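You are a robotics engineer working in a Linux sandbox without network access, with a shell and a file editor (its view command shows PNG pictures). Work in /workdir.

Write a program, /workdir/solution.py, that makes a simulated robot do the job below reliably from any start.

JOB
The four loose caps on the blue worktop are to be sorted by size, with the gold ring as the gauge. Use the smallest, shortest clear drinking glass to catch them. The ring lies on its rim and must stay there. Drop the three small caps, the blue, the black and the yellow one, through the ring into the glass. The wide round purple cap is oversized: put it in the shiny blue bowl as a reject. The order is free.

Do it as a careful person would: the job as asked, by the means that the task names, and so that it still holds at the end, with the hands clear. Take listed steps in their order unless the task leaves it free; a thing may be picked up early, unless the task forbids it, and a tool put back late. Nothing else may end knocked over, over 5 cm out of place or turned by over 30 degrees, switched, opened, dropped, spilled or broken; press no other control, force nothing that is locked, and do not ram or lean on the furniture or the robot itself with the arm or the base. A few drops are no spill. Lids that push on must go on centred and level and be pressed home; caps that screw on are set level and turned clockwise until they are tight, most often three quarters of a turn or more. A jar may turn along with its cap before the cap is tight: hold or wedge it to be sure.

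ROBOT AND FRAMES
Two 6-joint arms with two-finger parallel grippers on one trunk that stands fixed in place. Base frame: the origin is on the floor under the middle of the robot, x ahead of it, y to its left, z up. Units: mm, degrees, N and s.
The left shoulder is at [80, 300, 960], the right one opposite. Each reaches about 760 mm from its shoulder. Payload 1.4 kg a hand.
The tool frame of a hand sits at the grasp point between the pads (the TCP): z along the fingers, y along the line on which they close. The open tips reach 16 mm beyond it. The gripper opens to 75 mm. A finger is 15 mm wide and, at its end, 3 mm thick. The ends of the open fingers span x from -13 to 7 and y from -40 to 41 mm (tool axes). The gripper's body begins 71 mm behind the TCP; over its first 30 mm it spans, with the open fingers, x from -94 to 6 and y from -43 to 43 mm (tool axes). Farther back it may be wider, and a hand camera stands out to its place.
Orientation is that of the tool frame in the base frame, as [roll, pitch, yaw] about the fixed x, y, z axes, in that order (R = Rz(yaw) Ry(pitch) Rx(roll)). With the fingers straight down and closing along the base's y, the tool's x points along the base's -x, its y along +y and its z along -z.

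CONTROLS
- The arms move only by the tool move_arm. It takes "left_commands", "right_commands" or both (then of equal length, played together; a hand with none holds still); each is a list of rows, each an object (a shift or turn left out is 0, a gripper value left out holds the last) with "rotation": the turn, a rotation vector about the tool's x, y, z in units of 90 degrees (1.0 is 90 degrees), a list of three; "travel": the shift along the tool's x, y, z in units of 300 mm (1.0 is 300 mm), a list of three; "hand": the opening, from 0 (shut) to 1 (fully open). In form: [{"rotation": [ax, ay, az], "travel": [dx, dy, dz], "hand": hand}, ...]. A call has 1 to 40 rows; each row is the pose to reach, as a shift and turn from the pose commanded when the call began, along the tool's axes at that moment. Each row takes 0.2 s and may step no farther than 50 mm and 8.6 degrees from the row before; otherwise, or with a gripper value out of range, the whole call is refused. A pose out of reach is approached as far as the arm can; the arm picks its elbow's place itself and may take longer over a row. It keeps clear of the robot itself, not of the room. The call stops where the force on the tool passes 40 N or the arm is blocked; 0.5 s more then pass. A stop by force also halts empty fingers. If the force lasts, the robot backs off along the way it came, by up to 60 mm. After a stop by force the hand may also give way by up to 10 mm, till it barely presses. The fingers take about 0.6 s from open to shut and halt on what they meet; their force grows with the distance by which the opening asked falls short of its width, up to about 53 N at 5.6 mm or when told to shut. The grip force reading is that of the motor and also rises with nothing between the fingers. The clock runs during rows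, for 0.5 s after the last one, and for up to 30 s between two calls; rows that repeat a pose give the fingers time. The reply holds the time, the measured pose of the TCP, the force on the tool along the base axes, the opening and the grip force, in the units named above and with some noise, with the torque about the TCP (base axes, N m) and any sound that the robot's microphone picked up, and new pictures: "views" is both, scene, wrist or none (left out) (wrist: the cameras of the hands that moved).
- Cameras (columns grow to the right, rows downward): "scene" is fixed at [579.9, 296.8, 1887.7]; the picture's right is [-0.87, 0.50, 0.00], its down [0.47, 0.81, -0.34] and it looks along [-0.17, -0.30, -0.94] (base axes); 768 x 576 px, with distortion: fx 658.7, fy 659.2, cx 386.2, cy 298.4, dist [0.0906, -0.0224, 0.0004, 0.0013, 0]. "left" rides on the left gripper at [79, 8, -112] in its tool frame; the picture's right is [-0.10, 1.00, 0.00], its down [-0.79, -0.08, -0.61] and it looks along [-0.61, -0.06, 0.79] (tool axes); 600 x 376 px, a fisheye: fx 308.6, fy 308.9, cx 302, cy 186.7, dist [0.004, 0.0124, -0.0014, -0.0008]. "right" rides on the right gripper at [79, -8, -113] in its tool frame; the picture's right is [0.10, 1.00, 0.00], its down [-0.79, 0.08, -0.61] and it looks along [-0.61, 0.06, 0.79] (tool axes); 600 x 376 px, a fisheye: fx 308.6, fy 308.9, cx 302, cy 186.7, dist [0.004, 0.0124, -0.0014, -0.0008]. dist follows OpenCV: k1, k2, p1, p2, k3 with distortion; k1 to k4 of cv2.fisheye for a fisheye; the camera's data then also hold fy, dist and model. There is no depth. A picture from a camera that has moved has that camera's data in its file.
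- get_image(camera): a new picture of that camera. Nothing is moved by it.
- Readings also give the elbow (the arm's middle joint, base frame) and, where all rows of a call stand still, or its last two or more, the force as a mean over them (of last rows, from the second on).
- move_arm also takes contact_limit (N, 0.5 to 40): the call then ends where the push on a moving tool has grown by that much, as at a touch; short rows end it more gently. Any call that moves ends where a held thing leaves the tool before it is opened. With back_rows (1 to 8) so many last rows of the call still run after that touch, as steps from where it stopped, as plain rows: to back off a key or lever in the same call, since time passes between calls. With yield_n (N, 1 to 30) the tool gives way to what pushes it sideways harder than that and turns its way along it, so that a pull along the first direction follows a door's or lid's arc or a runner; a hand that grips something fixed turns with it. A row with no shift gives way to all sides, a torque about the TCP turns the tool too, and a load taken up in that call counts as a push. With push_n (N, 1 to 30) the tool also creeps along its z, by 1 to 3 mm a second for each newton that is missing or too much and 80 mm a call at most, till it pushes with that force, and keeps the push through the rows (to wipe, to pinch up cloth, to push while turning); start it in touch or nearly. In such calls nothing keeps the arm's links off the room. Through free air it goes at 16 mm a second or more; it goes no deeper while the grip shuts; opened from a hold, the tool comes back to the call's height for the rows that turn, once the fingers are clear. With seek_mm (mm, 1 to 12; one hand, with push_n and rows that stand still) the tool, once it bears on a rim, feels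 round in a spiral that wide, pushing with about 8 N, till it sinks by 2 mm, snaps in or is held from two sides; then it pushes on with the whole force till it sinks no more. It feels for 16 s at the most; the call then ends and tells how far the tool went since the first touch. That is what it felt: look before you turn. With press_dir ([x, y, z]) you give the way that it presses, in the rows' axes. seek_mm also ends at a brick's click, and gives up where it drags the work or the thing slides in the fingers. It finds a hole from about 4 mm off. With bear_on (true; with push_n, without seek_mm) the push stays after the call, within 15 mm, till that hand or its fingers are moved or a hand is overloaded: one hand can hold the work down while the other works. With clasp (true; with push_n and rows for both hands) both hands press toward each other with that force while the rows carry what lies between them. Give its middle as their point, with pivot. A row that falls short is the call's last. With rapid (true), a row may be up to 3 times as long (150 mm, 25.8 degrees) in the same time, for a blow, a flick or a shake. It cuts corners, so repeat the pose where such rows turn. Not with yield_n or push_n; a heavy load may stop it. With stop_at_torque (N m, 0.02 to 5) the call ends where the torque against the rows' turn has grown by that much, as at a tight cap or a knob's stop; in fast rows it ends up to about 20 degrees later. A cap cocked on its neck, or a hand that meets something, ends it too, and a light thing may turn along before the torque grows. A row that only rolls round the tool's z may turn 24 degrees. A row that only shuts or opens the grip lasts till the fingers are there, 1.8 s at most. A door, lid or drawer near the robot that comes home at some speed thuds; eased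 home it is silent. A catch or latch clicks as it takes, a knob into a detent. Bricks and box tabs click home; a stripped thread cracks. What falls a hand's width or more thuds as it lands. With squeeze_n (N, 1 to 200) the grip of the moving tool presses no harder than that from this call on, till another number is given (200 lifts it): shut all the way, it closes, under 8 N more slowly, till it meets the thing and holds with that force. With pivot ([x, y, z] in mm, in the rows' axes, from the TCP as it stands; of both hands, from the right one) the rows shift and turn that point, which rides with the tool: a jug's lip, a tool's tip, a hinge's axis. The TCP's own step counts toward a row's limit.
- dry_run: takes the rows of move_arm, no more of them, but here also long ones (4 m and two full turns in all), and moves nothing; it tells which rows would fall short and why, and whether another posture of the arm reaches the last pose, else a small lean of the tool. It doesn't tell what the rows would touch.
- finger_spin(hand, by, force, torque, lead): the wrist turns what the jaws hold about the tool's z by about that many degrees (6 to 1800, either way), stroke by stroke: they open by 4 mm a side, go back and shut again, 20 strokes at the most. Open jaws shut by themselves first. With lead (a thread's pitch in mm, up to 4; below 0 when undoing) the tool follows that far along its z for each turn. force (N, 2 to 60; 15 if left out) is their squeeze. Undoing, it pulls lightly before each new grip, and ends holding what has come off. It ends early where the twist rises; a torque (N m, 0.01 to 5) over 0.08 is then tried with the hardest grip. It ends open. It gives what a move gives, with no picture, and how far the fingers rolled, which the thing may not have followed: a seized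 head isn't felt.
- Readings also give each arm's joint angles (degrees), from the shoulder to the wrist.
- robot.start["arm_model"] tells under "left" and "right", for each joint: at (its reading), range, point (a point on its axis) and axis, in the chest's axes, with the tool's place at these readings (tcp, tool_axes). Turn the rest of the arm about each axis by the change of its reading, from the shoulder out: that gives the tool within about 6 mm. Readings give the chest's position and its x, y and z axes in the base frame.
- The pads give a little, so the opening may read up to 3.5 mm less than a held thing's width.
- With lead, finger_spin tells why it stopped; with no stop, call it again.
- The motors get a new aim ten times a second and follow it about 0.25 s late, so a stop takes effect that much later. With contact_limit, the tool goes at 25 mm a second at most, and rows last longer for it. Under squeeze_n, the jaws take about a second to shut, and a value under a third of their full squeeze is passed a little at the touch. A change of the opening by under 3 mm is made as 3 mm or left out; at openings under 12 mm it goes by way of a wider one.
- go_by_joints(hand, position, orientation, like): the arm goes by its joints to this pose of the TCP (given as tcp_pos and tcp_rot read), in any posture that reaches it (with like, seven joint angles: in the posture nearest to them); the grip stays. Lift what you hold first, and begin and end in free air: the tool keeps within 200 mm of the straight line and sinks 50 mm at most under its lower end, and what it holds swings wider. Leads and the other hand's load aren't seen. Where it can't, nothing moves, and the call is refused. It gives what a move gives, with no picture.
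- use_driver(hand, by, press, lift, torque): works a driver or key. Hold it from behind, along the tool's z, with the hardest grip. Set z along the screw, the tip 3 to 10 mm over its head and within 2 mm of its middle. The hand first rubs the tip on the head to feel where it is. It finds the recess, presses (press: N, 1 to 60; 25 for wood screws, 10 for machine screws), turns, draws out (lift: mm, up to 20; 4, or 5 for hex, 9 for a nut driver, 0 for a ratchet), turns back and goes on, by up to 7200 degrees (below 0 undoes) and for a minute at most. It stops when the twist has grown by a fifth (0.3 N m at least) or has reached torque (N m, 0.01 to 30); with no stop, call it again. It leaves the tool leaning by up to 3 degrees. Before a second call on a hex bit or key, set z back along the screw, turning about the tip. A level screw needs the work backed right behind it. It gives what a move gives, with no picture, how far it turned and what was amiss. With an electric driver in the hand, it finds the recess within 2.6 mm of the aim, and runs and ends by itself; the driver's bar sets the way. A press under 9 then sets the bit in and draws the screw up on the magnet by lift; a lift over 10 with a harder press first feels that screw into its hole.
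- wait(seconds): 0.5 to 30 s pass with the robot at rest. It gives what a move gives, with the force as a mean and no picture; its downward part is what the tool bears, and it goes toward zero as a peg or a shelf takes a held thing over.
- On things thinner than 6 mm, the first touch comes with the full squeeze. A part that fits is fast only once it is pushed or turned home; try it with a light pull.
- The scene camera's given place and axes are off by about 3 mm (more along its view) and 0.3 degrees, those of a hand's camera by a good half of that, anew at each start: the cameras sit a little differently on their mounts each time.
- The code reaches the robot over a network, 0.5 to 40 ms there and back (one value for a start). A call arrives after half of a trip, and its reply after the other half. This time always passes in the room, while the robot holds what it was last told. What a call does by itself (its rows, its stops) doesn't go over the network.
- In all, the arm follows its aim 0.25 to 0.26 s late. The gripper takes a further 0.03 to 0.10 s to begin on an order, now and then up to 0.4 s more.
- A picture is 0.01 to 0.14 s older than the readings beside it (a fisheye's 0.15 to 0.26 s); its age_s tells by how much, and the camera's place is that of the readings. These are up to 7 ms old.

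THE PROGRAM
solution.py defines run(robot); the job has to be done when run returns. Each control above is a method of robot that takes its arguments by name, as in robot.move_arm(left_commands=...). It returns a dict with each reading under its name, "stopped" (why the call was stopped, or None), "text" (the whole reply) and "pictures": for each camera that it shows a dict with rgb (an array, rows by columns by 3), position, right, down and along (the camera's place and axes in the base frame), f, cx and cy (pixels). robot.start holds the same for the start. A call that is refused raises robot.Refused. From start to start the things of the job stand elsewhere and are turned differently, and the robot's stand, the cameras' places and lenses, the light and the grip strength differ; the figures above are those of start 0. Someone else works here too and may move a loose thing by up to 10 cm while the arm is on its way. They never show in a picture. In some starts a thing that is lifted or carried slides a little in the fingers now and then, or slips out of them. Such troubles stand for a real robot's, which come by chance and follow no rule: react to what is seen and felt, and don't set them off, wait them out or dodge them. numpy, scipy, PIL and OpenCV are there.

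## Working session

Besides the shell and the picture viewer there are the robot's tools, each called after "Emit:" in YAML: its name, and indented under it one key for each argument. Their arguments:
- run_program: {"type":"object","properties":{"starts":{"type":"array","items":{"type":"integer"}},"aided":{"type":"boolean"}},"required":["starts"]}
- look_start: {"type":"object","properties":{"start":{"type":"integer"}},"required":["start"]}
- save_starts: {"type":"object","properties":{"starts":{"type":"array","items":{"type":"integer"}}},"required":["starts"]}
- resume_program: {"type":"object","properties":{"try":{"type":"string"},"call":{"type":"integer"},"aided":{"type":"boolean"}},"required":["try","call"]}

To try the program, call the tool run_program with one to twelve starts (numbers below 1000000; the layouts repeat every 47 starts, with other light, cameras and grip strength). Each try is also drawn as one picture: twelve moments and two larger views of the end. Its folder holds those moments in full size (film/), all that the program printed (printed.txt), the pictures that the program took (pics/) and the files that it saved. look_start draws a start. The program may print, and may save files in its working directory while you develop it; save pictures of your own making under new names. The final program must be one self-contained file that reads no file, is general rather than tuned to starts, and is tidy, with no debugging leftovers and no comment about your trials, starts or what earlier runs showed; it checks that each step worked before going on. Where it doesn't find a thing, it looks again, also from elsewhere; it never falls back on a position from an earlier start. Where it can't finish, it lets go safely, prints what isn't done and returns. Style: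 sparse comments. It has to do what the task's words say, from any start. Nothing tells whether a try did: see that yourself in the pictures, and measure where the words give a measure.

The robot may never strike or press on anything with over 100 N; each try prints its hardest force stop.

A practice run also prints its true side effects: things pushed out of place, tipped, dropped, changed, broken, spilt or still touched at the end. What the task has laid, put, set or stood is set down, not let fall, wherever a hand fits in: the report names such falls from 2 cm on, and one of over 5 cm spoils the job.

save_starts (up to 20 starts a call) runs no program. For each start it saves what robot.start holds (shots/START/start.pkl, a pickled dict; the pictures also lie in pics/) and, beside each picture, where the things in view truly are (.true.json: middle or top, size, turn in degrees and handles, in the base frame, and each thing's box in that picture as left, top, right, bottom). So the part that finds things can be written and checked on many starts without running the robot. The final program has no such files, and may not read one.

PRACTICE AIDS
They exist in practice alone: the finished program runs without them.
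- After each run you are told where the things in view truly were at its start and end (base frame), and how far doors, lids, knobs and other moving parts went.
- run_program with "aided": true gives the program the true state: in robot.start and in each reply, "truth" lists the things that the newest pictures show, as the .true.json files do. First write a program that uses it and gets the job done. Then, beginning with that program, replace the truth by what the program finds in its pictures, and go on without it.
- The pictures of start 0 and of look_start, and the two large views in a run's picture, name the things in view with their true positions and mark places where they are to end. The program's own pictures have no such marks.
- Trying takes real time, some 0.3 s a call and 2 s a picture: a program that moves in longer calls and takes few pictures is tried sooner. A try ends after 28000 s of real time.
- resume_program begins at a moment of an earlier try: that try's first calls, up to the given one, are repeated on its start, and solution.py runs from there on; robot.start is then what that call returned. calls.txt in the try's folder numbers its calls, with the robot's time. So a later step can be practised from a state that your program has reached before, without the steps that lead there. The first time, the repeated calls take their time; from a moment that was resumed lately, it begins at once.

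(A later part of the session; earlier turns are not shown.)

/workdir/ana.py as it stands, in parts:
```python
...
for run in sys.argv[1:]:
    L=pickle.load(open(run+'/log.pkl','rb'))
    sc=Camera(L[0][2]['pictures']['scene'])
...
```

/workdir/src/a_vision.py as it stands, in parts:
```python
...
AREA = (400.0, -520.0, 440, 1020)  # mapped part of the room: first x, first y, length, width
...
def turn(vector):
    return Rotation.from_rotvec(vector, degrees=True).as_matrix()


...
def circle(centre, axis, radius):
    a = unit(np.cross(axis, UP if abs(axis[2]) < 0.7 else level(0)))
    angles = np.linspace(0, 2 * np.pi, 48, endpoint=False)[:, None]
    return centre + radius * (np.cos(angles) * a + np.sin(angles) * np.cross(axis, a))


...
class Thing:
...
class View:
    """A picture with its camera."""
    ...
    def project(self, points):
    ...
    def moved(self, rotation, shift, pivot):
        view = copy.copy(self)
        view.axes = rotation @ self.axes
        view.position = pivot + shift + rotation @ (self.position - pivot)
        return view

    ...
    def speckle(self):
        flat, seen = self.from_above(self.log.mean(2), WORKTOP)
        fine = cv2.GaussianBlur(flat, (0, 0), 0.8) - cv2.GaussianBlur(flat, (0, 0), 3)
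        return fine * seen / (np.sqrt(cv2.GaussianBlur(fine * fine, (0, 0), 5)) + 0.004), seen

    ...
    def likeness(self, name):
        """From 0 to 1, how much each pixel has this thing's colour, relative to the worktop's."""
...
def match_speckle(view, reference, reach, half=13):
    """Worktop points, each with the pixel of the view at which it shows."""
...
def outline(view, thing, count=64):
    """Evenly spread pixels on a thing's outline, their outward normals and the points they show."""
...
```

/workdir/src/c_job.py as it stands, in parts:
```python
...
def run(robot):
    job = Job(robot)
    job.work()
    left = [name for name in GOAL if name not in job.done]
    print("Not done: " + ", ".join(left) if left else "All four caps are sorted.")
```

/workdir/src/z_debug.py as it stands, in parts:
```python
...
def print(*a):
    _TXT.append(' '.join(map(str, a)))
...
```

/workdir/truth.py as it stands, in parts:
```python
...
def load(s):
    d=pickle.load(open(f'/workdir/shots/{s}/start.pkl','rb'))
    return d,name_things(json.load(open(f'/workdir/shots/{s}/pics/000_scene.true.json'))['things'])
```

Emit:
run_program:
  starts: [3,9,21,30,45,12]
  aided: true

```text
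start 3: the program ran to its end; ended at 165 s after 120 calls; force stops 0; side effects: none; picture: runs/008_start3/film.png
truly, at the start (base frame, mm): lid middle [640.0, -190.0, 923.0], turned -180.0 degrees; glass top [541.0, -80.0, 921.0], turned -30.0 degrees; lid middle [560.0, -200.0, 923.0], turned -180.0 degrees; lid middle [590.0, -270.0, 923.0], turned -180.0 degrees; lid middle [550.0, 40.0, 934.0], turned -180.0 degrees; breakfast bowl top [688.0, 72.0, 920.0], turned 167.0 degrees; jar ring middle [541.0, -80.0, 1012.0], turned -30.0 degrees; drinking glass middle [541.0, -80.0, 959.0], turned -30.0 degrees; tall tumbler middle [650.0, -400.0, 994.0], turned -180.0 degrees; blue leaflet middle [680.0, 378.0, 914.0], its own corners [[850.0, 441.0, 914.0], [510.0, 440.0, 914.0], [510.0, 316.0, 914.0], [850.0, 316.0, 914.0]], 100% lying open; jar gripper middle [620.0, -502.0, 927.0], turned -120.0 degrees; stapler arm middle [736.0, 375.0, 957.0], turned to -0.0 degrees (shut 0.0, open 6.0); cereal bowl middle [688.0, 72.0, 942.0], turned 167.0 degrees; stapler middle [750.0, 375.0, 935.0], turned -90.0 degrees; wide drawer middle [711.0, -119.0, 761.0], slid to 0.0 (shut 0.0, open 354.0); cross screwdriver middle [550.0, -660.0, 929.0], turned -96.0 degrees
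truly, at the end (base frame, mm): lid middle [547.0, -68.0, 957.0], turned 174.0 degrees; glass top [541.0, -80.0, 921.0], turned -30.0 degrees; lid middle [539.0, -83.0, 948.0], turned -167.0 degrees; lid middle [688.0, 78.0, 940.0], turned -173.0 degrees; breakfast bowl top [688.0, 73.0, 920.0], turned 166.0 degrees; jar ring middle [541.0, -80.0, 1012.0], turned -30.0 degrees; drinking glass middle [541.0, -80.0, 959.0], turned -30.0 degrees; tall tumbler middle [650.0, -400.0, 994.0], turned -180.0 degrees; jar gripper middle [620.0, -502.0, 927.0], turned -120.0 degrees; blue leaflet middle [680.0, 378.0, 914.0], its own corners [[850.0, 441.0, 914.0], [510.0, 440.0, 914.0], [510.0, 316.0, 914.0], [850.0, 316.0, 914.0]], 100% lying open; cross screwdriver middle [550.0, -660.0, 929.0], turned -96.0 degrees
truly, parts that move: stapler arm turns from 0 (shut) to 6 (open) degrees: -0 at the start, -0 to -0 on the way, -0 at the end; wide drawer slides from 0 (shut) to 354 (open) mm: 0 at the start, 0 to 0 on the way, 0 at the end; narrow drawer slides from 0 (shut) to 354 (open) mm: 0 at the start, 0 to 0 on the way, 0 at the end; coffee maker filter lid turns from 0 (shut) to 95 (open) degrees: -0 at the start, -0 to -0 on the way, -0 at the end; air fryer heat dial turns from 0 (shut) to 270 (open) degrees: 0 at the start, 0 to 0 on the way, 0 at the end; coffee maker pod lid turns from 0 (shut) to 95 (open) degrees: -0 at the start, -0 to -0 on the way, -0 at the end
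All four caps are sorted.

start 9: the program ran to its end; ended at 167 s after 123 calls; force stops 0; side effects: none; picture: runs/008_start9/film.png
truly, at the start (base frame, mm): lid middle [640.0, -190.0, 923.0], turned -180.0 degrees; glass top [660.0, 46.0, 921.0], turned 41.0 degrees; lid middle [560.0, -200.0, 923.0], turned -180.0 degrees; lid middle [590.0, -270.0, 923.0], turned -180.0 degrees; lid middle [550.0, 40.0, 934.0], turned -180.0 degrees; breakfast bowl top [577.0, 211.0, 920.0], turned -178.0 degrees; jar ring middle [660.0, 46.0, 1012.0], turned 41.0 degrees; cereal bowl middle [577.0, 211.0, 942.0], turned -178.0 degrees; tall tumbler middle [650.0, -400.0, 994.0], turned -180.0 degrees; blue leaflet middle [680.0, 378.0, 914.0], its own corners [[850.0, 441.0, 914.0], [510.0, 440.0, 914.0], [510.0, 316.0, 914.0], [850.0, 316.0, 914.0]], 100% lying open; jar gripper middle [620.0, -502.0, 927.0], turned -120.0 degrees; stapler arm middle [736.0, 375.0, 957.0], turned to -0.0 degrees (shut 0.0, open 6.0); drinking glass middle [660.0, 46.0, 959.0], turned 41.0 degrees; stapler middle [750.0, 375.0, 935.0], turned -90.0 degrees; wide drawer middle [711.0, -119.0, 761.0], slid to 0.0 (shut 0.0, open 354.0); cross screwdriver middle [550.0, -660.0, 929.0], turned -96.0 degrees
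truly, at the end (base frame, mm): lid middle [655.0, 37.0, 955.0], turned 132.0 degrees; glass top [660.0, 46.0, 921.0], turned 41.0 degrees; lid middle [671.0, 54.0, 948.0], turned -164.0 degrees; lid middle [663.0, 44.0, 930.0], turned -150.0 degrees; lid middle [578.0, 212.0, 940.0], turned -164.0 degrees; breakfast bowl top [577.0, 211.0, 920.0], turned -178.0 degrees; jar ring middle [660.0, 46.0, 1012.0], turned 41.0 degrees; cereal bowl middle [577.0, 211.0, 942.0], turned -178.0 degrees; tall tumbler middle [650.0, -400.0, 994.0], turned -180.0 degrees; jar gripper middle [620.0, -502.0, 927.0], turned -120.0 degrees; blue leaflet middle [680.0, 378.0, 914.0], its own corners [[850.0, 441.0, 914.0], [510.0, 440.0, 914.0], [510.0, 316.0, 914.0], [850.0, 316.0, 914.0]], 100% lying open; cross screwdriver middle [550.0, -660.0, 929.0], turned -96.0 degrees; stapler arm middle [736.0, 375.0, 957.0], turned to -0.0 degrees (shut 0.0, open 6.0)
truly, parts that move: stapler arm turns from 0 (shut) to 6 (open) degrees: -0 at the start, -0 to -0 on the way, -0 at the end; wide drawer slides from 0 (shut) to 354 (open) mm: 0 at the start, 0 to 0 on the way, 0 at the end; narrow drawer slides from 0 (shut) to 354 (open) mm: 0 at the start, 0 to 0 on the way, 0 at the end; coffee maker pod lid turns from 0 (shut) to 95 (open) degrees: -0 at the start, -0 to -0 on the way, -0 at the end; air fryer heat dial turns from 0 (shut) to 270 (open) degrees: 0 at the start, 0 to 0 on the way, 0 at the end; coffee maker filter lid turns from 0 (shut) to 95 (open) degrees: -0 at the start, -0 to -0 on the way, -0 at the end
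All four caps are sorted.

start 21: the program ran to its end; ended at 220 s after 140 calls; force stops 0; side effects: none; picture: runs/008_start21/film.png
truly, at the start (base frame, mm): lid middle [640.0, -90.0, 923.0], turned -180.0 degrees; glass top [548.0, -30.0, 921.0], turned -10.0 degrees; lid middle [560.0, -100.0, 923.0], turned -180.0 degrees; lid middle [590.0, -170.0, 923.0], turned -180.0 degrees; lid middle [550.0, 140.0, 934.0], turned -180.0 degrees; breakfast bowl top [694.0, 185.0, 920.0], turned 89.0 degrees; jar ring middle [548.0, -30.0, 1012.0], turned -11.0 degrees; jar gripper middle [620.0, -402.0, 927.0], turned -120.0 degrees; tall tumbler middle [650.0, -300.0, 994.0], turned -180.0 degrees; cross screwdriver middle [550.0, -560.0, 929.0], turned -96.0 degrees; drinking glass middle [548.0, -30.0, 959.0], turned -10.0 degrees; cereal bowl middle [694.0, 185.0, 942.0], turned 89.0 degrees; blue leaflet middle [680.0, 478.0, 914.0], its own corners [[850.0, 541.0, 914.0], [510.0, 540.0, 914.0], [510.0, 416.0, 914.0], [850.0, 416.0, 914.0]], 100% lying open; narrow drawer middle [713.0, -411.0, 764.0], slid to 0.0 (shut 0.0, open 354.0); snack box middle [780.0, -292.0, 934.0], turned 180.0 degrees; stapler arm middle [736.0, 475.0, 957.0], turned to -0.0 degrees (shut 0.0, open 6.0)
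truly, at the end (base frame, mm): lid middle [640.0, -90.0, 923.0], turned -180.0 degrees; glass top [548.0, -30.0, 921.0], turned -10.0 degrees; lid middle [560.0, -103.0, 923.0], turned -180.0 degrees; lid middle [550.0, -31.0, 930.0], turned -164.0 degrees; lid middle [695.0, 184.0, 940.0], turned -170.0 degrees; breakfast bowl top [694.0, 185.0, 920.0], turned 89.0 degrees; jar ring middle [548.0, -30.0, 1012.0], turned -11.0 degrees; tall tumbler middle [650.0, -300.0, 994.0], turned -180.0 degrees; jar gripper middle [620.0, -402.0, 927.0], turned -120.0 degrees; cross screwdriver middle [550.0, -560.0, 929.0], turned -96.0 degrees; drinking glass middle [548.0, -30.0, 959.0], turned -10.0 degrees; cereal bowl middle [694.0, 185.0, 942.0], turned 89.0 degrees
truly, parts that move: narrow drawer slides from 0 (shut) to 354 (open) mm: 0 at the start, 0 to 0 on the way, 0 at the end; stapler arm turns from 0 (shut) to 6 (open) degrees: -0 at the start, -0 to -0 on the way, -0 at the end; wide drawer slides from 0 (shut) to 354 (open) mm: 0 at the start, 0 to 0 on the way, 0 at the end; air fryer basket slides from 0 (shut) to 180 (open) mm: 0 at the start, 0 to 0 on the way, 0 at the end; coffee maker pod lid turns from 0 (shut) to 95 (open) degrees: -0 at the start, -0 to -0 on the way, -0 at the end; coffee maker filter lid turns from 0 (shut) to 95 (open) degrees: -0 at the start, -0 to -0 on the way, -0 at the end; air fryer heat dial turns from 0 (shut) to 270 (open) degrees: 0 at the start, 0 to 0 on the way, 0 at the end; air fryer timer dial turns from 0 (shut) to 270 (open) degrees: 0 at the start, 0 to 0 on the way, 0 at the end
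Trouble with the black cap: the ring one is not where it was seen
Trouble with the black cap: the ring one is not where it was seen
Not done: black, blue

start 30: the program ran to its end; ended at 182 s after 142 calls; force stops 0; side effects: none; picture: runs/008_start30/film.png
truly, at the start (base frame, mm): lid middle [690.0, -190.0, 923.0], turned -180.0 degrees; glass top [634.0, -99.0, 921.0], turned -102.0 degrees; lid middle [610.0, -200.0, 923.0], turned -180.0 degrees; lid middle [640.0, -270.0, 923.0], turned -180.0 degrees; lid middle [600.0, 40.0, 934.0], turned -180.0 degrees; breakfast bowl top [761.0, 97.0, 920.0], turned 69.0 degrees; jar ring middle [634.0, -99.0, 1012.0], turned -102.0 degrees; drinking glass middle [634.0, -99.0, 959.0], turned -102.0 degrees; tall tumbler middle [700.0, -400.0, 994.0], turned -180.0 degrees; jar gripper middle [670.0, -502.0, 927.0], turned -120.0 degrees; blue leaflet middle [730.0, 378.0, 914.0], its own corners [[900.0, 441.0, 914.0], [560.0, 440.0, 914.0], [560.0, 316.0, 914.0], [900.0, 316.0, 914.0]], 100% lying open; cross screwdriver middle [600.0, -660.0, 929.0], turned -96.0 degrees; stapler arm middle [786.0, 375.0, 957.0], turned to -0.0 degrees (shut 0.0, open 6.0); cereal bowl middle [761.0, 97.0, 942.0], turned 69.0 degrees; wide drawer middle [761.0, -119.0, 761.0], slid to 0.0 (shut 0.0, open 354.0); stapler middle [800.0, 375.0, 935.0], turned -90.0 degrees
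truly, at the end (base frame, mm): lid middle [621.0, -104.0, 955.0], turned 97.0 degrees; glass top [634.0, -99.0, 921.0], turned -102.0 degrees; lid middle [643.0, -93.0, 948.0], turned -170.0 degrees; lid middle [638.0, -98.0, 930.0], turned -156.0 degrees; lid middle [764.0, 98.0, 940.0], turned -171.0 degrees; breakfast bowl top [761.0, 97.0, 920.0], turned 69.0 degrees; jar ring middle [634.0, -99.0, 1012.0], turned -102.0 degrees; tall tumbler middle [700.0, -400.0, 994.0], turned -180.0 degrees; drinking glass middle [634.0, -99.0, 959.0], turned -102.0 degrees; jar gripper middle [670.0, -502.0, 927.0], turned -120.0 degrees
truly, parts that move: stapler arm turns from 0 (shut) to 6 (open) degrees: -0 at the start, -0 to -0 on the way, -0 at the end; wide drawer slides from 0 (shut) to 354 (open) mm: 0 at the start, 0 to 0 on the way, 0 at the end; narrow drawer slides from 0 (shut) to 354 (open) mm: 0 at the start, 0 to 0 on the way, 0 at the end; coffee maker pod lid turns from 0 (shut) to 95 (open) degrees: -0 at the start, -0 to -0 on the way, -0 at the end; air fryer heat dial turns from 0 (shut) to 270 (open) degrees: 0 at the start, 0 to 0 on the way, 0 at the end; coffee maker filter lid turns from 0 (shut) to 95 (open) degrees: -0 at the start, -0 to -0 on the way, -0 at the end
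All four caps are sorted.

start 45: the program ran to its end; ended at 248 s after 158 calls; force stops 0; side effects: none; picture: runs/008_start45/film.png
truly, at the start (base frame, mm): lid middle [640.0, -140.0, 923.0], turned -180.0 degrees; glass top [516.0, -7.0, 921.0], turned 175.0 degrees; lid middle [560.0, -150.0, 923.0], turned -180.0 degrees; lid middle [590.0, -220.0, 923.0], turned -180.0 degrees; lid middle [550.0, 90.0, 934.0], turned -180.0 degrees; breakfast bowl top [580.0, 210.0, 920.0], turned 88.0 degrees; jar ring middle [516.0, -7.0, 1012.0], turned 175.0 degrees; cereal bowl middle [580.0, 210.0, 942.0], turned 88.0 degrees; jar gripper middle [620.0, -452.0, 927.0], turned -120.0 degrees; tall tumbler middle [650.0, -350.0, 994.0], turned -180.0 degrees; blue leaflet middle [680.0, 428.0, 914.0], its own corners [[850.0, 491.0, 914.0], [510.0, 490.0, 914.0], [510.0, 366.0, 914.0], [850.0, 366.0, 914.0]], 100% lying open; drinking glass middle [516.0, -7.0, 959.0], turned 175.0 degrees; cross screwdriver middle [550.0, -610.0, 929.0], turned -96.0 degrees; stapler arm middle [736.0, 425.0, 957.0], turned to -0.0 degrees (shut 0.0, open 6.0); narrow drawer middle [713.0, -461.0, 764.0], slid to 0.0 (shut 0.0, open 354.0); snack box middle [780.0, -342.0, 934.0], turned 180.0 degrees
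truly, at the end (base frame, mm): lid middle [521.0, -21.0, 955.0], turned -164.0 degrees; glass top [516.0, -7.0, 921.0], turned 175.0 degrees; lid middle [514.0, 1.0, 948.0], turned -164.0 degrees; lid middle [517.0, -7.0, 930.0], turned -156.0 degrees; lid middle [581.0, 205.0, 940.0], turned -134.0 degrees; breakfast bowl top [580.0, 210.0, 920.0], turned 88.0 degrees; jar ring middle [517.0, -9.0, 1012.0], turned 174.0 degrees; cereal bowl middle [580.0, 210.0, 942.0], turned 88.0 degrees; tall tumbler middle [650.0, -350.0, 994.0], turned -180.0 degrees; jar gripper middle [620.0, -452.0, 927.0], turned -120.0 degrees; cross screwdriver middle [550.0, -610.0, 929.0], turned -96.0 degrees; drinking glass middle [516.0, -7.0, 959.0], turned 175.0 degrees; blue leaflet middle [680.0, 428.0, 914.0], its own corners [[850.0, 491.0, 914.0], [510.0, 490.0, 914.0], [510.0, 366.0, 914.0], [850.0, 366.0, 914.0]], 100% lying open
truly, parts that move: stapler arm turns from 0 (shut) to 6 (open) degrees: -0 at the start, -0 to -0 on the way, -0 at the end; narrow drawer slides from 0 (shut) to 354 (open) mm: 0 at the start, 0 to 0 on the way, 0 at the end; wide drawer slides from 0 (shut) to 354 (open) mm: 0 at the start, 0 to 0 on the way, 0 at the end; air fryer heat dial turns from 0 (shut) to 270 (open) degrees: 0 at the start, 0 to 0 on the way, 0 at the end; air fryer timer dial turns from 0 (shut) to 270 (open) degrees: 0 at the start, 0 to 0 on the way, 0 at the end; coffee maker filter lid turns from 0 (shut) to 95 (open) degrees: -0 at the start, -0 to -0 on the way, -0 at the end; coffee maker pod lid turns from 0 (shut) to 95 (open) degrees: -0 at the start, -0 to -0 on the way, -0 at the end
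Trouble with the purple cap: it has moved
Trouble with the purple cap: it has moved
Trouble with the purple cap: it has moved
Trouble with the purple cap: it has moved
All four caps are sorted.

start 12: the program ran to its end; ended at 180 s after 112 calls; force stops 0; side effects: none; picture: runs/008_start12/film.png
truly, at the start (base frame, mm): lid middle [590.0, -140.0, 923.0], turned -180.0 degrees; glass top [589.0, 68.0, 921.0], turned -76.0 degrees; lid middle [510.0, -150.0, 923.0], turned -180.0 degrees; lid middle [540.0, -220.0, 923.0], turned -180.0 degrees; lid middle [500.0, 90.0, 934.0], turned -180.0 degrees; breakfast bowl top [553.0, 245.0, 920.0], turned 68.0 degrees; jar ring middle [589.0, 68.0, 1012.0], turned -76.0 degrees; cereal bowl middle [553.0, 245.0, 942.0], turned 68.0 degrees; jar gripper middle [570.0, -452.0, 927.0], turned -120.0 degrees; tall tumbler middle [600.0, -350.0, 994.0], turned -180.0 degrees; blue leaflet middle [630.0, 428.0, 914.0], its own corners [[800.0, 491.0, 914.0], [460.0, 490.0, 914.0], [460.0, 366.0, 914.0], [800.0, 366.0, 914.0]], 100% lying open; cross screwdriver middle [500.0, -610.0, 929.0], turned -96.0 degrees; drinking glass middle [589.0, 68.0, 959.0], turned -76.0 degrees; stapler arm middle [686.0, 425.0, 957.0], turned to -0.0 degrees (shut 0.0, open 6.0); narrow drawer middle [663.0, -461.0, 764.0], slid to 0.0 (shut 0.0, open 354.0); snack box middle [730.0, -342.0, 934.0], turned 180.0 degrees
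truly, at the end (base frame, mm): lid middle [590.0, -140.0, 923.0], turned -180.0 degrees; glass top [589.0, 68.0, 921.0], turned -76.0 degrees; lid middle [510.0, -150.0, 923.0], turned -180.0 degrees; lid middle [537.0, -211.0, 923.0], turned -179.0 degrees; lid middle [554.0, 245.0, 940.0], turned -160.0 degrees; breakfast bowl top [553.0, 245.0, 920.0], turned 68.0 degrees; jar ring middle [589.0, 68.0, 1012.0], turned -76.0 degrees; cereal bowl middle [553.0, 245.0, 942.0], turned 68.0 degrees; tall tumbler middle [600.0, -350.0, 994.0], turned -180.0 degrees; jar gripper middle [570.0, -452.0, 927.0], turned -120.0 degrees; cross screwdriver middle [500.0, -610.0, 929.0], turned -96.0 degrees; blue leaflet middle [630.0, 428.0, 914.0], its own corners [[800.0, 491.0, 914.0], [460.0, 490.0, 914.0], [460.0, 366.0, 914.0], [800.0, 366.0, 914.0]], 100% lying open; drinking glass middle [589.0, 68.0, 959.0], turned -76.0 degrees; stapler arm middle [686.0, 425.0, 957.0], turned to -0.0 degrees (shut 0.0, open 6.0)
truly, parts that move: stapler arm turns from 0 (shut) to 6 (open) degrees: -0 at the start, -0 to -0 on the way, -0 at the end; narrow drawer slides from 0 (shut) to 354 (open) mm: 0 at the start, 0 to 0 on the way, 0 at the end; wide drawer slides from 0 (shut) to 354 (open) mm: 0 at the start, 0 to 0 on the way, 0 at the end; coffee maker pod lid turns from 0 (shut) to 95 (open) degrees: -0 at the start, -0 to -0 on the way, -0 at the end; air fryer heat dial turns from 0 (shut) to 270 (open) degrees: 0 at the start, 0 to 0 on the way, 0 at the end; coffee maker filter lid turns from 0 (shut) to 95 (open) degrees: -0 at the start, -0 to -0 on the way, -0 at the end; air fryer basket slides from 0 (shut) to 180 (open) mm: 0 at the start, 0 to 0 on the way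, 0 at the end; air fryer timer dial turns from 0 (shut) to 270 (open) degrees: 0 at the start, 0 to 0 on the way, 0 at the end
Trouble with the yellow cap: the ring one is not where it was seen
Trouble with the yellow cap: the ring one is not where it was seen
Not done: yellow, black, blue
```

```bash
cd /workdir && head -64 runs/008_start21/log.txt | grep -v settled | cut -c1-150; echo; head -42 runs/008_start12/log.txt | grep -v settled | cut -c1-150; echo; grep -n -B6 -A1 'Trouble' runs/008_start45/log.txt | head -20 | cut -c1-150
cat > showfits.py <<'E'
import sys,pickle
exec(open('/workdir/src/a_vision.py').read())
np.set_printoptions(precision=1,suppress=True,linewidth=200)
_C={}
def log(run):
    if run not in _C: _C.clear(); _C[run]=pickle.load(open(run+'/log.pkl','rb'))
    return _C[run]
def view(run,i):
    L=log(run); v=View(L['pics'][i]); v.__dict__.update(L['views'][i]); v.rgb=L['pics'][i]['rgb']; return v
def tile(v,t,txt,size=300,like=None):
    px,_,_=outline(v,t); c=(px.min(0)+px.max(0))/2; h=max(np.ptp(px,axis=0).max()*.75,45); s=size/(2*h)
    M=np.array([[s,0,size/2-s*c[0]],[0,s,size/2-s*c[1]]])
    src=v.rgb[:,:,::-1] if like is None else cv2.cvtColor((like*255).astype(np.uint8),cv2.COLOR_GRAY2BGR)
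    im=cv2.warpAffine(np.ascontiguousarray(src),M,(size,size),flags=cv2.INTER_CUBIC)
    for p in px: cv2.circle(im,tuple(((M@[*p,1])*16).astype(int).tolist()),16,(0,255,0),-1,cv2.LINE_AA,4)
    cv2.putText(im,txt,(2,14),0,.45,(0,255,255),1); return im
def sheet(ims,name='v/a.png',n=5):
    while len(ims)%n: ims.append(ims[0]*0)
    cv2.imwrite(name,np.vstack([np.hstack(ims[i:i+n]) for i in range(0,len(ims),n)]))
def whole(run,i,like=None):
    v=view(run,i); im=np.ascontiguousarray(v.rgb[:,:,::-1]) if like is None else cv2.cvtColor((v.likeness(like)*255).astype(np.uint8),cv2.COLOR_GRAY2BGR)
    for l in log(run)['fits']:
        if l['pic']==i and l['kind']!='inside':
            for p in outline(v,Thing(l['name'],l['out'],l['axis']))[0]: cv2.circle(im,tuple((p*16).astype(int).tolist()),10,(0,255,0),-1,cv2.LINE_AA,4)
    im=cv2.resize(im,(600,376)); cv2.putText(im,f'{run[5:]} p{i}',(2,370),0,.5,(0,255,255),1); return im
if __name__=='__main__':
    ims=[]
    for a in sys.argv[1:]:
        run,pics,*like=a.split(':'); run='runs/'+run.replace('_','_start')
        ims+=[whole(run,int(i),*like) for i in pics.split(',')]
    sheet(ims,n=3)
E
```

```text
      TRUE blue [640.0, -90.0, 923.0] 0
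      TRUE black [560.0, -100.0, 923.0] 0
      TRUE yellow [590.0, -170.0, 923.0] 0
      TRUE purple [550.0, 140.0, 934.0] 0
      TRUE ring [548.0, -30.0, 1012.0] 0
      TRUE tumbler [650.0, -300.0, 994.0] 0
      TRUE glass [548.0, -30.0, 959.0] 0
      TRUE bowl [694.0, 185.0, 942.0] 0
pic 0 call 7 scene
  detect ring [ 548.1  -24.6 1012. ] s=1.00 
  detect bowl [694.6 192.3 942. ] s=0.81 
  detect yellow [ 589. -165.  923.] s=1.00 
  detect black [559.2 -95.8 923. ] s=0.93 
  detect blue [639.5 -83.9 923. ] s=1.00 
  detect purple [549.  146.1 934. ] s=1.00 
pic 1 call 9 right  n=525 off [-0.9  4.6 -3.4] at [ 441. -200. 1093.] tilt 25 w 75.1
  detect yellow [ 589.6 -164.9  923. ] s=1.00 [0.6 0.1 0. ]
  grasp yellow (44, 77, 25)
pic 2 call 11 right  n=286 off [-1.6  8.  -7.9] at [ 563. -168.  977.] tilt 43 w 58.9
  fit yellow [-0.1 -0.1  0. ] s=0.98
  closed 38.3 23.1
      TRUE yellow [543.0, -38.0, 1065.0] 1
pic 3 call 19 right  n=263 off [-0.4  5.8 -7.5] at [ 534.  -36. 1078.] tilt 45 w 38.3
  detect ring [ 546.8  -24.3 1012. ] s=0.79 [-1.2  0.3  0. ]
  plan (44, 33, array([ 0. ,  0. , 23.1]))
      TRUE yellow [534.0, -42.0, 1052.0] 0
pic 4 call 21 right  n=283 off [-0.5  5.2 -7.5] at [ 526.  -40. 1065.] tilt 44 w 38.3
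  fit ring [0.1 0.  0.1] s=0.77
  fit yellow [-0.5 -0.3 -1.6] s=0.50
   < 32 move_arm ['heard: thud'] >
      TRUE yellow [550.0, -31.0, 930.0] 0
pic 5 call 35 right  n=430 off [-1.5  5.9 -4.6] at [ 443.  -81. 1099.] tilt 29 w 51.3
  inside yellow 0.94
pic 6 call 37 scene
pic 7 call 39 right  n=552 off [-0.9  3.7 -3.5] at [ 438. -152. 1097.] tilt 25 w 51.3
  detect black [559.4 -95.6 923. ] s=0.90 [ 0.1 -0.3  0. ]
  grasp black (44, 41, 19)
pic 8 call 41 right  n=178 off [-2.7  5.6 -7.3] at [ 547. -120.  985.] tilt 43 w 48.4
  fit black [ 0.3 -0.2  0. ] s=0.87
  closed 27.0 23.8
      TRUE black [546.0, -35.0, 1071.0] 3
pic 9 call 53 right NOT LOCATED n=0 off [-2.7  5.6 -7.3] at [ 535.  -33. 1079.] tilt 45 w 27.0
pic 10 call 55 right NOT LOCATED n=0 off [-2.7  5.6 -7.3] at [ 537.  -35. 1078.] tilt 44 w 27.0
      TRUE black [547.0, -35.0, 1074.0] 4
pic 11 call 57 right NOT LOCATED n=0 off [-2.7  5.6 -7.3] at [ 534.  -30. 1081.] tilt 45 w 27.0
Trouble with the black cap: the ring one is not where it was seen
      TRUE black [556.0, -116.0, 1070.0] 10
pic 12 call 59 scene
  detect ring [ 548.5  -24.4 1012. ] s=0.84 
      TRUE black [546.0, -37.0, 1069.0] 3
pic 13 call 61 right NOT LOCATED n=0 off [-2.7  5.6 -7.3] at [ 535.  -34. 1077.] tilt 44 w 27.0
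      TRUE black [546.0, -34.0, 1070.0] 3
pic 14 call 63 right NOT LOCATED n=0 off [-2.7  5.6 -7.3] at [ 536.  -36. 1079.] tilt 45 w 27.0
      TRUE black [547.0, -35.0, 1074.0] 4
pic 15 call 65 right NOT LOCATED n=0 off [-2.7  5.6 -7.3] at [ 534.  -30. 1081.] tilt 45 w 27.0
Trouble with the black cap: the ring one is not where it was seen
      TRUE black [555.0, -115.0, 1070.0] 10
pic 16 call 67 scene

      TRUE blue [590.0, -140.0, 923.0] 0
      TRUE black [510.0, -150.0, 923.0] 0
      TRUE yellow [540.0, -220.0, 923.0] 0
      TRUE purple [500.0, 90.0, 934.0] 0
      TRUE ring [589.0, 68.0, 1012.0] 0
      TRUE bowl [553.0, 245.0, 942.0] 0
      TRUE tumbler [600.0, -350.0, 994.0] 0
      TRUE glass [589.0, 68.0, 959.0] 0
pic 0 call 7 scene
  detect ring [ 588.4   75.2 1012. ] s=0.99 
  detect bowl [552.9 252.5 942. ] s=0.87 
  detect yellow [ 540.7 -213.   923. ] s=0.99 
  detect black [ 511.5 -143.8  923. ] s=0.99 
  detect blue [ 590.  -131.8  923. ] s=1.00 
  detect purple [499.9  97.2 934. ] s=0.98 
pic 1 call 9 right  n=404 off [-2.2  5.7 -2.1] at [ 400. -233. 1093.] tilt 20 w 75.1
  detect yellow [ 540.6 -211.8  923. ] s=1.00 [-0.1  1.2  0. ]
  grasp yellow (44, 78, 22)
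pic 2 call 11 right  n=296 off [-1.5  5.5 -7.3] at [ 513. -217.  983.] tilt 44 w 59.0
  fit yellow [-0.1 -0.1  0. ] s=0.98
  closed 38.3 21.5
      TRUE yellow [563.0, 40.0, 1062.0] 8
pic 3 call 21 right NOT LOCATED n=0 off [-1.5  5.5 -7.3] at [ 555.   45. 1077.] tilt 52 w 38.3
      TRUE yellow [558.0, 28.0, 1052.0] 7
pic 4 call 23 right  n=106 off [ -0.1   3.2 -13.1] at [ 553.   28. 1062.] tilt 51 w 38.3
  detect ring NONE 
      TRUE yellow [543.0, 46.0, 1072.0] 9
pic 5 call 25 right  n=80 off [  3.    0.2 -13.1] at [ 536.   49. 1080.] tilt 53 w 38.3
  detect ring NONE 
Trouble with the yellow cap: the ring one is not where it was seen
      TRUE yellow [518.0, -217.0, 1068.0] 0
pic 6 call 27 scene
  detect black [ 541.7 -241.9  927.5] s=0.70 LYING [1.  0.3 0. ] [ 30.3 -98.1   4.5]
  detect ring [ 588.4   75.3 1012. ] s=1.00 
      TRUE yellow [546.0, 38.0, 1071.0] 8
pic 7 call 29 right  n=133 off [  1.    2.4 -11.5] at [ 538.   40. 1081.] tilt 53 w 38.3
  detect ring NONE 
      TRUE yellow [554.0, 30.0, 1070.0] 8
pic 8 call 31 right  n=122 off [  0.6   3.9 -12. ] at [ 549.   31. 1080.] tilt 52 w 38.3
  detect ring NONE 

84-pic 19 call 102 left NOT LOCATED n=0 off [0. 0. 0.] at [ 428.  147. 1099.] tilt 26 w 75.0
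85-pic 20 call 104 left  n=232 off [ 2.4 -9.   9.4] at [ 422.  104. 1106.] tilt 31 w 75.0
86-  detect purple [553.8  92.7 934. ] s=1.00 [0.4 0.2 0. ]
87-  grasp purple (32, 27, 15)
88-pic 21 call 106 left NOT LOCATED n=0 off [ 2.4 -9.   9.4] at [ 548.  117. 1011.] tilt 33 w 75.0
89-  fit purple [  2. -18.   0.] s=0.53
90:Trouble with the purple cap: it has moved
91-   < 107 move_arm ['left hand out of reach, approached as far as the arm can: row 3 (row 3: joint 4 at its end (1 is at the shoulder); short by 9.0
92-pic 22 call 109 scene
93-pic 23 call 111 left  n=219 off [ 3.1 -4.3  8.5] at [ 427.  152. 1109.] tilt 30 w 75.0
94-  detect purple [553.7  92.9 934. ] s=1.00 [0.3 0.5 0. ]
95-  grasp purple (32, 22, 15)
96-pic 24 call 113 left NOT LOCATED n=0 off [ 3.1 -4.3  8.5] at [ 545.  132. 1028.] tilt 35 w 75.0
97-  fit purple [  1.6 -14.    0. ] s=0.57
98:Trouble with the purple cap: it has moved
99-   < 114 move_arm ['left hand out of reach, approached as far as the arm can: row 4 (row 4: joint 4 at its end (1 is at the shoulder); short by 9.0
100-pic 25 call 116 scene
101-pic 26 call 118 left  n=571 off [ 1.6 -7.2 10.4] at [ 413.  150. 1104.] tilt 30 w 75.0
102-  detect purple [553.6  92.7 934. ] s=0.99 [0.1 0.2 0. ]
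103-  grasp purple (32, 20, 15)
```

```bash
cd /workdir && python3 showfits.py 008_21:3,9,10 008_12:3,4,5 008_45:19,20,21; grep -c 'NOT LOC' runs/008_*/log.txt; grep -h 'out of reach' runs/008_*/log.txt | cut -c1-230 | head -5; grep -h 'out of reach' runs/008_*/log.txt | wc -l
```

```text
runs/008_start12/log.txt:1
runs/008_start21/log.txt:6
runs/008_start3/log.txt:0
runs/008_start30/log.txt:0
runs/008_start45/log.txt:6
runs/008_start9/log.txt:3
   < 107 move_arm ['left hand out of reach, approached as far as the arm can: row 3 (row 3: joint 4 at its end (1 is at the shoulder); short by 9.0 mm and 0.0 degrees)'] >
   < 114 move_arm ['left hand out of reach, approached as far as the arm can: row 4 (row 4: joint 4 at its end (1 is at the shoulder); short by 9.0 mm and 0.0 degrees)'] >
   < 121 move_arm ['left hand out of reach, approached as far as the arm can: row 3 (row 3: joint 4 at its end (1 is at the shoulder); short by 19.0 mm and 1.0 degrees)'] >
   < 128 move_arm ['left hand out of reach, approached as far as the arm can: row 3 (row 3: joint 4 at its end (1 is at the shoulder); short by 21.0 mm and 1.0 degrees)'] >
4
```

View /workdir/v/a.png

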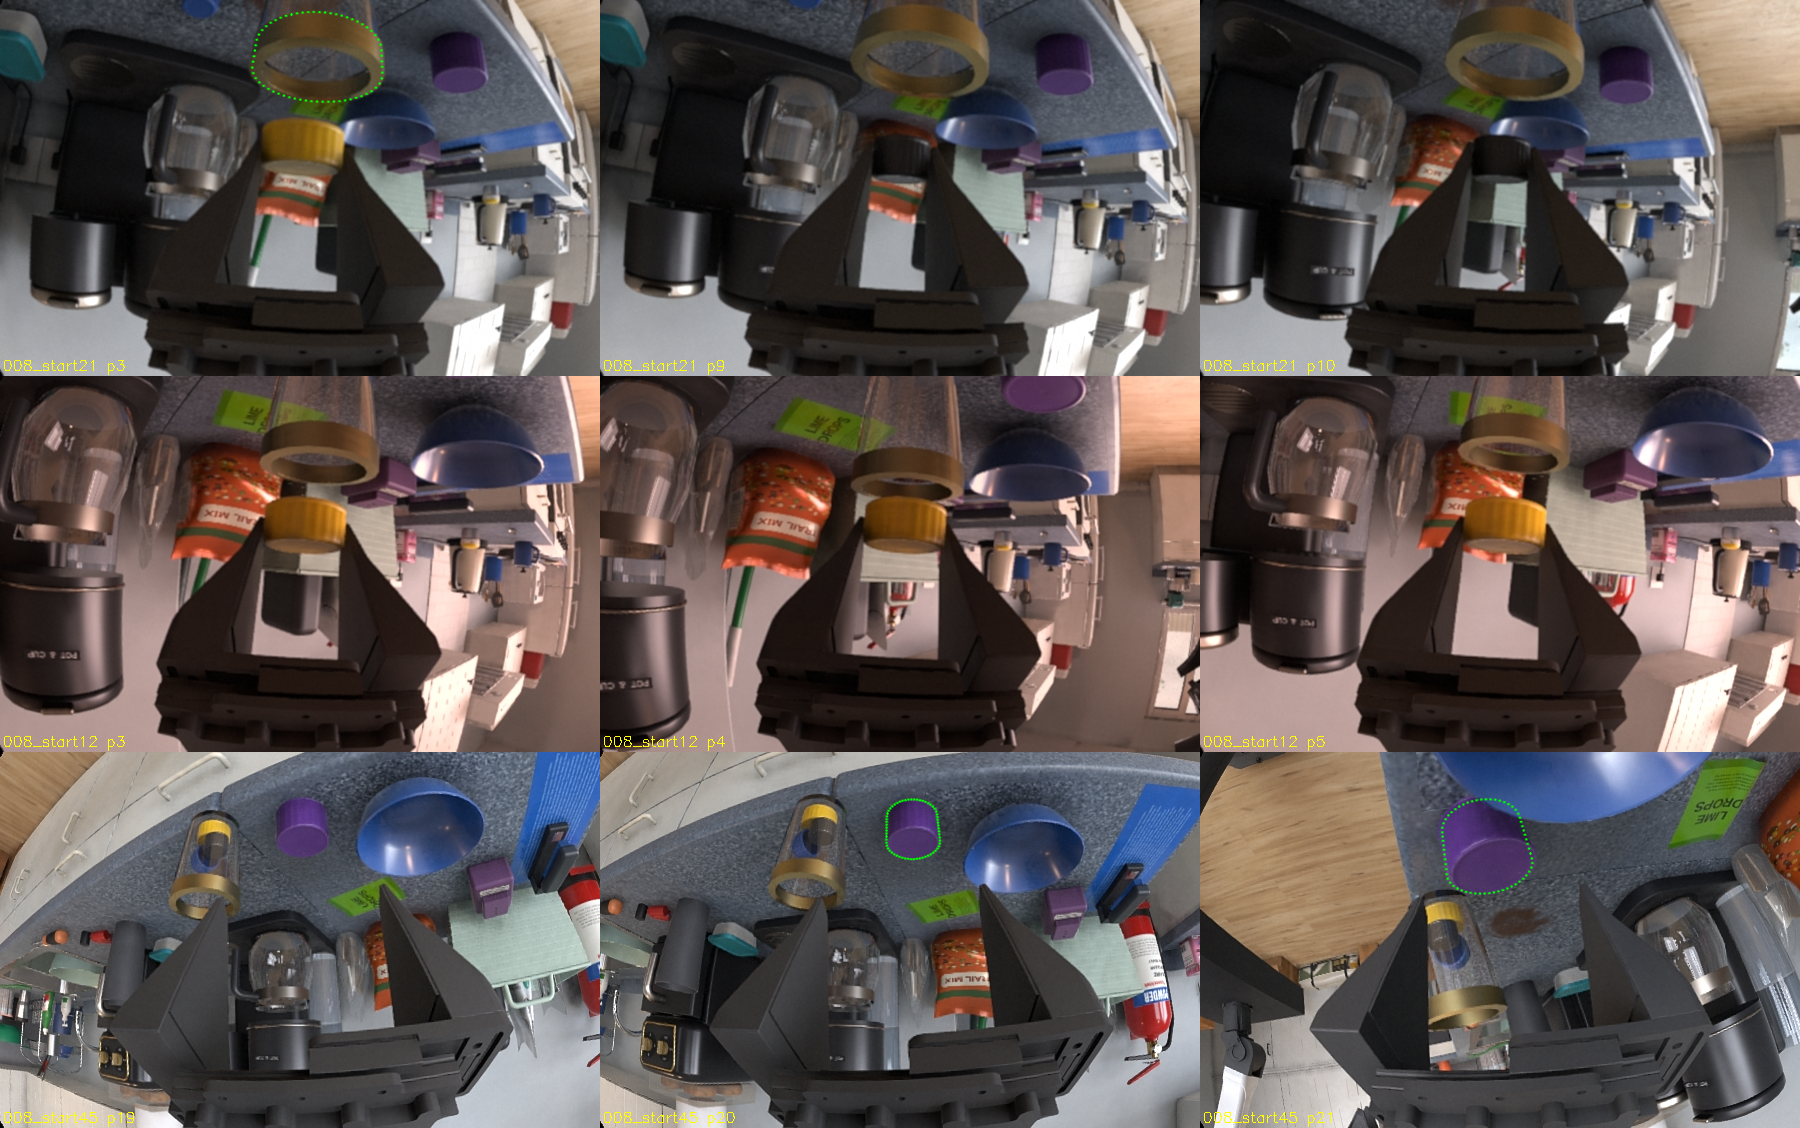

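```bash
cd /workdir && cat > t_loc.py <<'E'
from showfits import *
def dbg(run,i,reaches):
    ref=view(run,0).speckle()[0]; v=view(run,i); pivot=v.position+v.axes[:,2]*137; x=np.zeros(6)
    for reach in reaches:
        points,pixels=match_speckle(v.moved(turn(x[:3]),x[3:],pivot),ref,reach)
        def misfit(x): return (v.moved(turn(x[:3]), x[3:], pivot).project(points) - pixels).ravel()
        for loss in ("soft_l1", "cauchy"):
            x = least_squares(lambda x: np.r_[misfit(x), 0.1 * x], x, loss=loss, f_scale=0.5 + reach / 15).x
        e=np.linalg.norm(misfit(x).reshape(-1,2),axis=1)
        print(run[5:],i,reach,len(points),x,(e<.7).sum(),(e<1.5).sum(),(e<3).sum())
dbg('runs/008_start21',3,(12,4)); dbg('runs/008_start21',9,(12,4,4)); dbg('runs/008_start21',10,(12,4,4))
dbg('runs/008_start12',3,(12,4,4)); dbg('runs/008_start45',19,(30,8,4,4)); dbg('runs/008_start45',21,(12,4,4)); dbg('runs/008_start45',24,(12,4,4))
E
python3 t_loc.py; python3 showfits.py 008_12:3,4,5:ring 008_21:3,9,10:ring
```

```text
008_start21 3 12 326 [ 0.  -0.1 -0.  -0.2 -0.1 -0.2] 264 286 299
008_start21 3 4 301 [-0.  -0.  -0.  -0.1  0.  -0. ] 261 296 301
008_start21 9 12 149 [  0.5   0.9   0.6  10.4 -10.6  -0.7] 17 49 84
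008_start21 9 4 80 [  0.4   0.8   0.5  10.  -10.9  -0.5] 35 67 77
008_start21 9 4 78 [  0.2   0.9   0.4  10.2 -10.2  -0.2] 38 69 78
008_start21 10 12 178 [ 0.8 -1.1  0.5  4.1 -5.1 -3.6] 10 61 113
008_start21 10 4 108 [ 0.6 -1.2  0.5  2.7 -5.3 -2.3] 40 95 108
008_start21 10 4 119 [ 0.3 -1.2  0.5  2.8 -4.3 -1.5] 49 102 119
008_start12 3 12 71 [-0.5  1.7  0.7  1.9 -6.   1.7] 27 41 52
008_start12 3 4 72 [-0.4  1.4  0.6 -0.4 -6.4  1.7] 45 61 68
008_start12 3 4 77 [-0.5  1.3  0.4 -1.8 -5.6  1.9] 50 66 75
008_start45 19 30 257 [ 0.6 -1.6  1.4 -0.4 -7.2 -4.9] 4 13 33
008_start45 19 8 96 [ 0.5 -1.   1.3 -0.4 -5.   0.4] 6 16 52
008_start45 19 4 63 [ 0.3 -0.7  1.1  1.5 -2.2  1.1] 10 36 61
008_start45 19 4 59 [ 0.3 -0.7  1.   2.5 -1.2  0.8] 10 33 57
008_start45 21 12 95 [ 0.4 -0.5  0.4 -5.2 17.6  8. ] 15 36 63
008_start45 21 4 60 [ 0.3 -1.   0.5 -6.6 18.3  6.6] 20 47 60
008_start45 21 4 75 [ 0.2 -1.2  0.6 -7.1 18.   6.2] 31 59 74
008_start45 24 12 144 [ 0.5 -0.2 -0.1 -3.5 15.4  8.1] 16 52 96
008_start45 24 4 78 [ 3.  -1.9  0.3 -8.6  9.3  7.9] 46 67 72
008_start45 24 4 136 [ 4.2 -3.5  0.8 -7.4 -0.7 -0.3] 127 128 128
```

View /workdir/v/a.png

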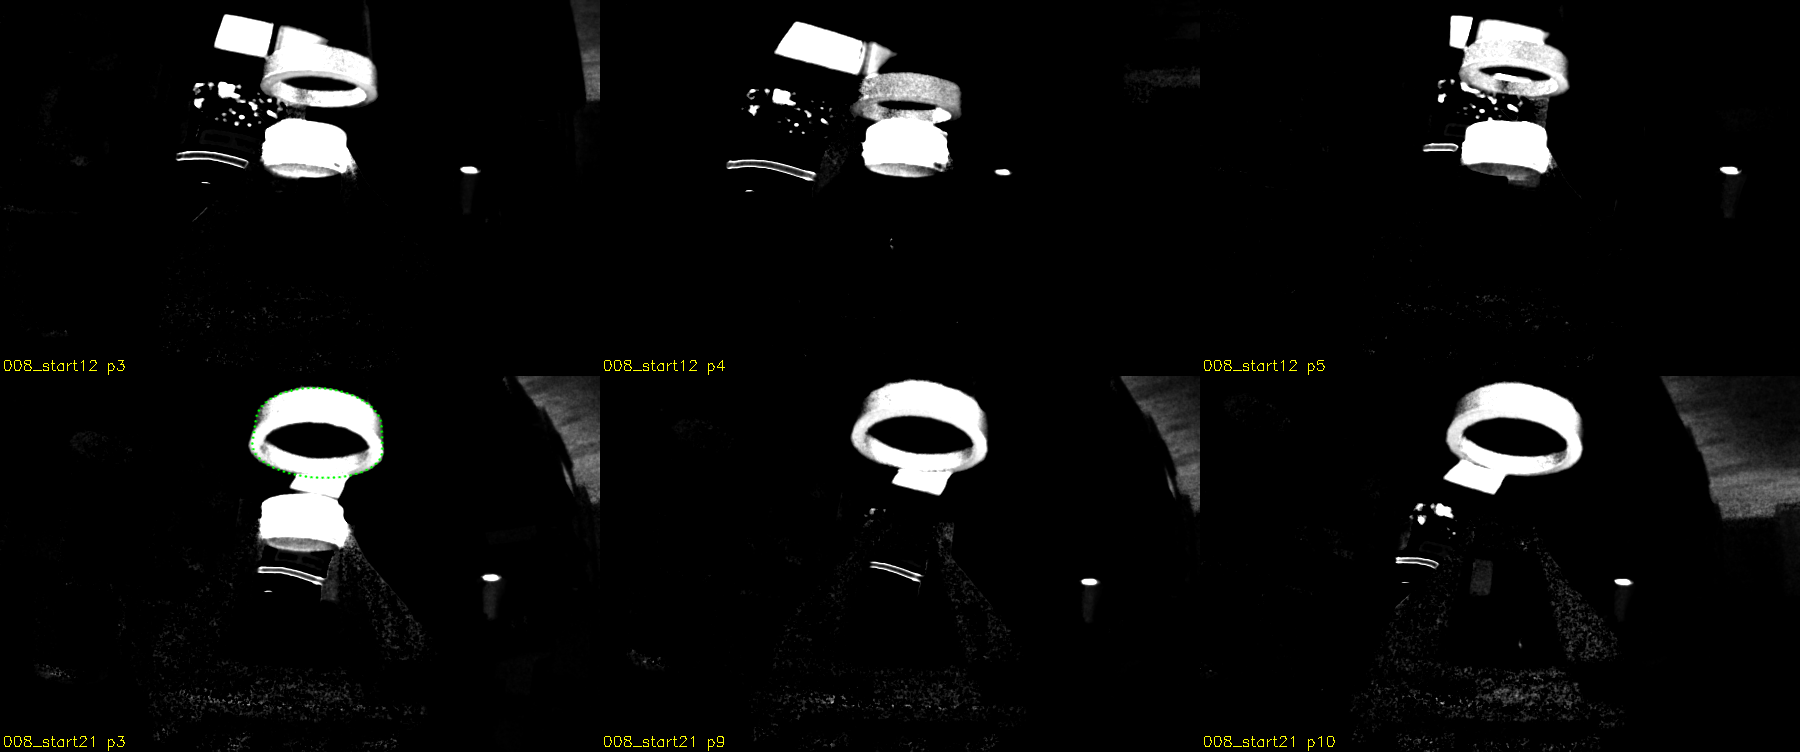

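```bash
cd /workdir && cat > t_loc2.py <<'E'
from showfits import *
def show(run,i,reach,half=13):
    ref=view(run,0).speckle()[0]; v=view(run,i); flat,seen=v.speckle()
    im=cv2.cvtColor(np.clip(flat*50+128,0,255).astype(np.uint8),cv2.COLOR_GRAY2BGR); wide=half+reach
    for a0,b0 in product(*(range(wide, n - wide, half) for n in AREA[2:])):
        patch=np.s_[a0-half:a0+half+1,b0-half:b0+half+1]
        if not seen[patch].all(): continue
        sc=cv2.matchTemplate(ref[a0-wide:a0+wide+1,b0-wide:b0+wide+1],flat[patch],cv2.TM_CCOEFF_NORMED)
        a,b=np.unravel_index(sc.argmax(),sc.shape); m=sc[a,b]
        s2=sc.copy(); s2[max(a-3,0):a+4,max(b-3,0):b+4]=-1
        if m>.52: cv2.arrowedLine(im,(b0,a0),(int(b0+b-reach),int(a0+a-reach)),(0,255,0) if m-s2.max()>.12 else (0,0,255),1)
    return im[:400,100:1000]
sheet([show('runs/008_start21',9,20),show('runs/008_start21',8,20),show('runs/008_start45',19,40),show('runs/008_start45',20,30),show('runs/008_start12',4,20),cv2.cvtColor(np.clip(view('runs/008_start45',0).speckle()[0]*50+128,0,255).astype(np.uint8),cv2.COLOR_GRAY2BGR)[:400,100:1000]],n=2)
E
python3 t_loc2.py
```

```text
(no output)
```

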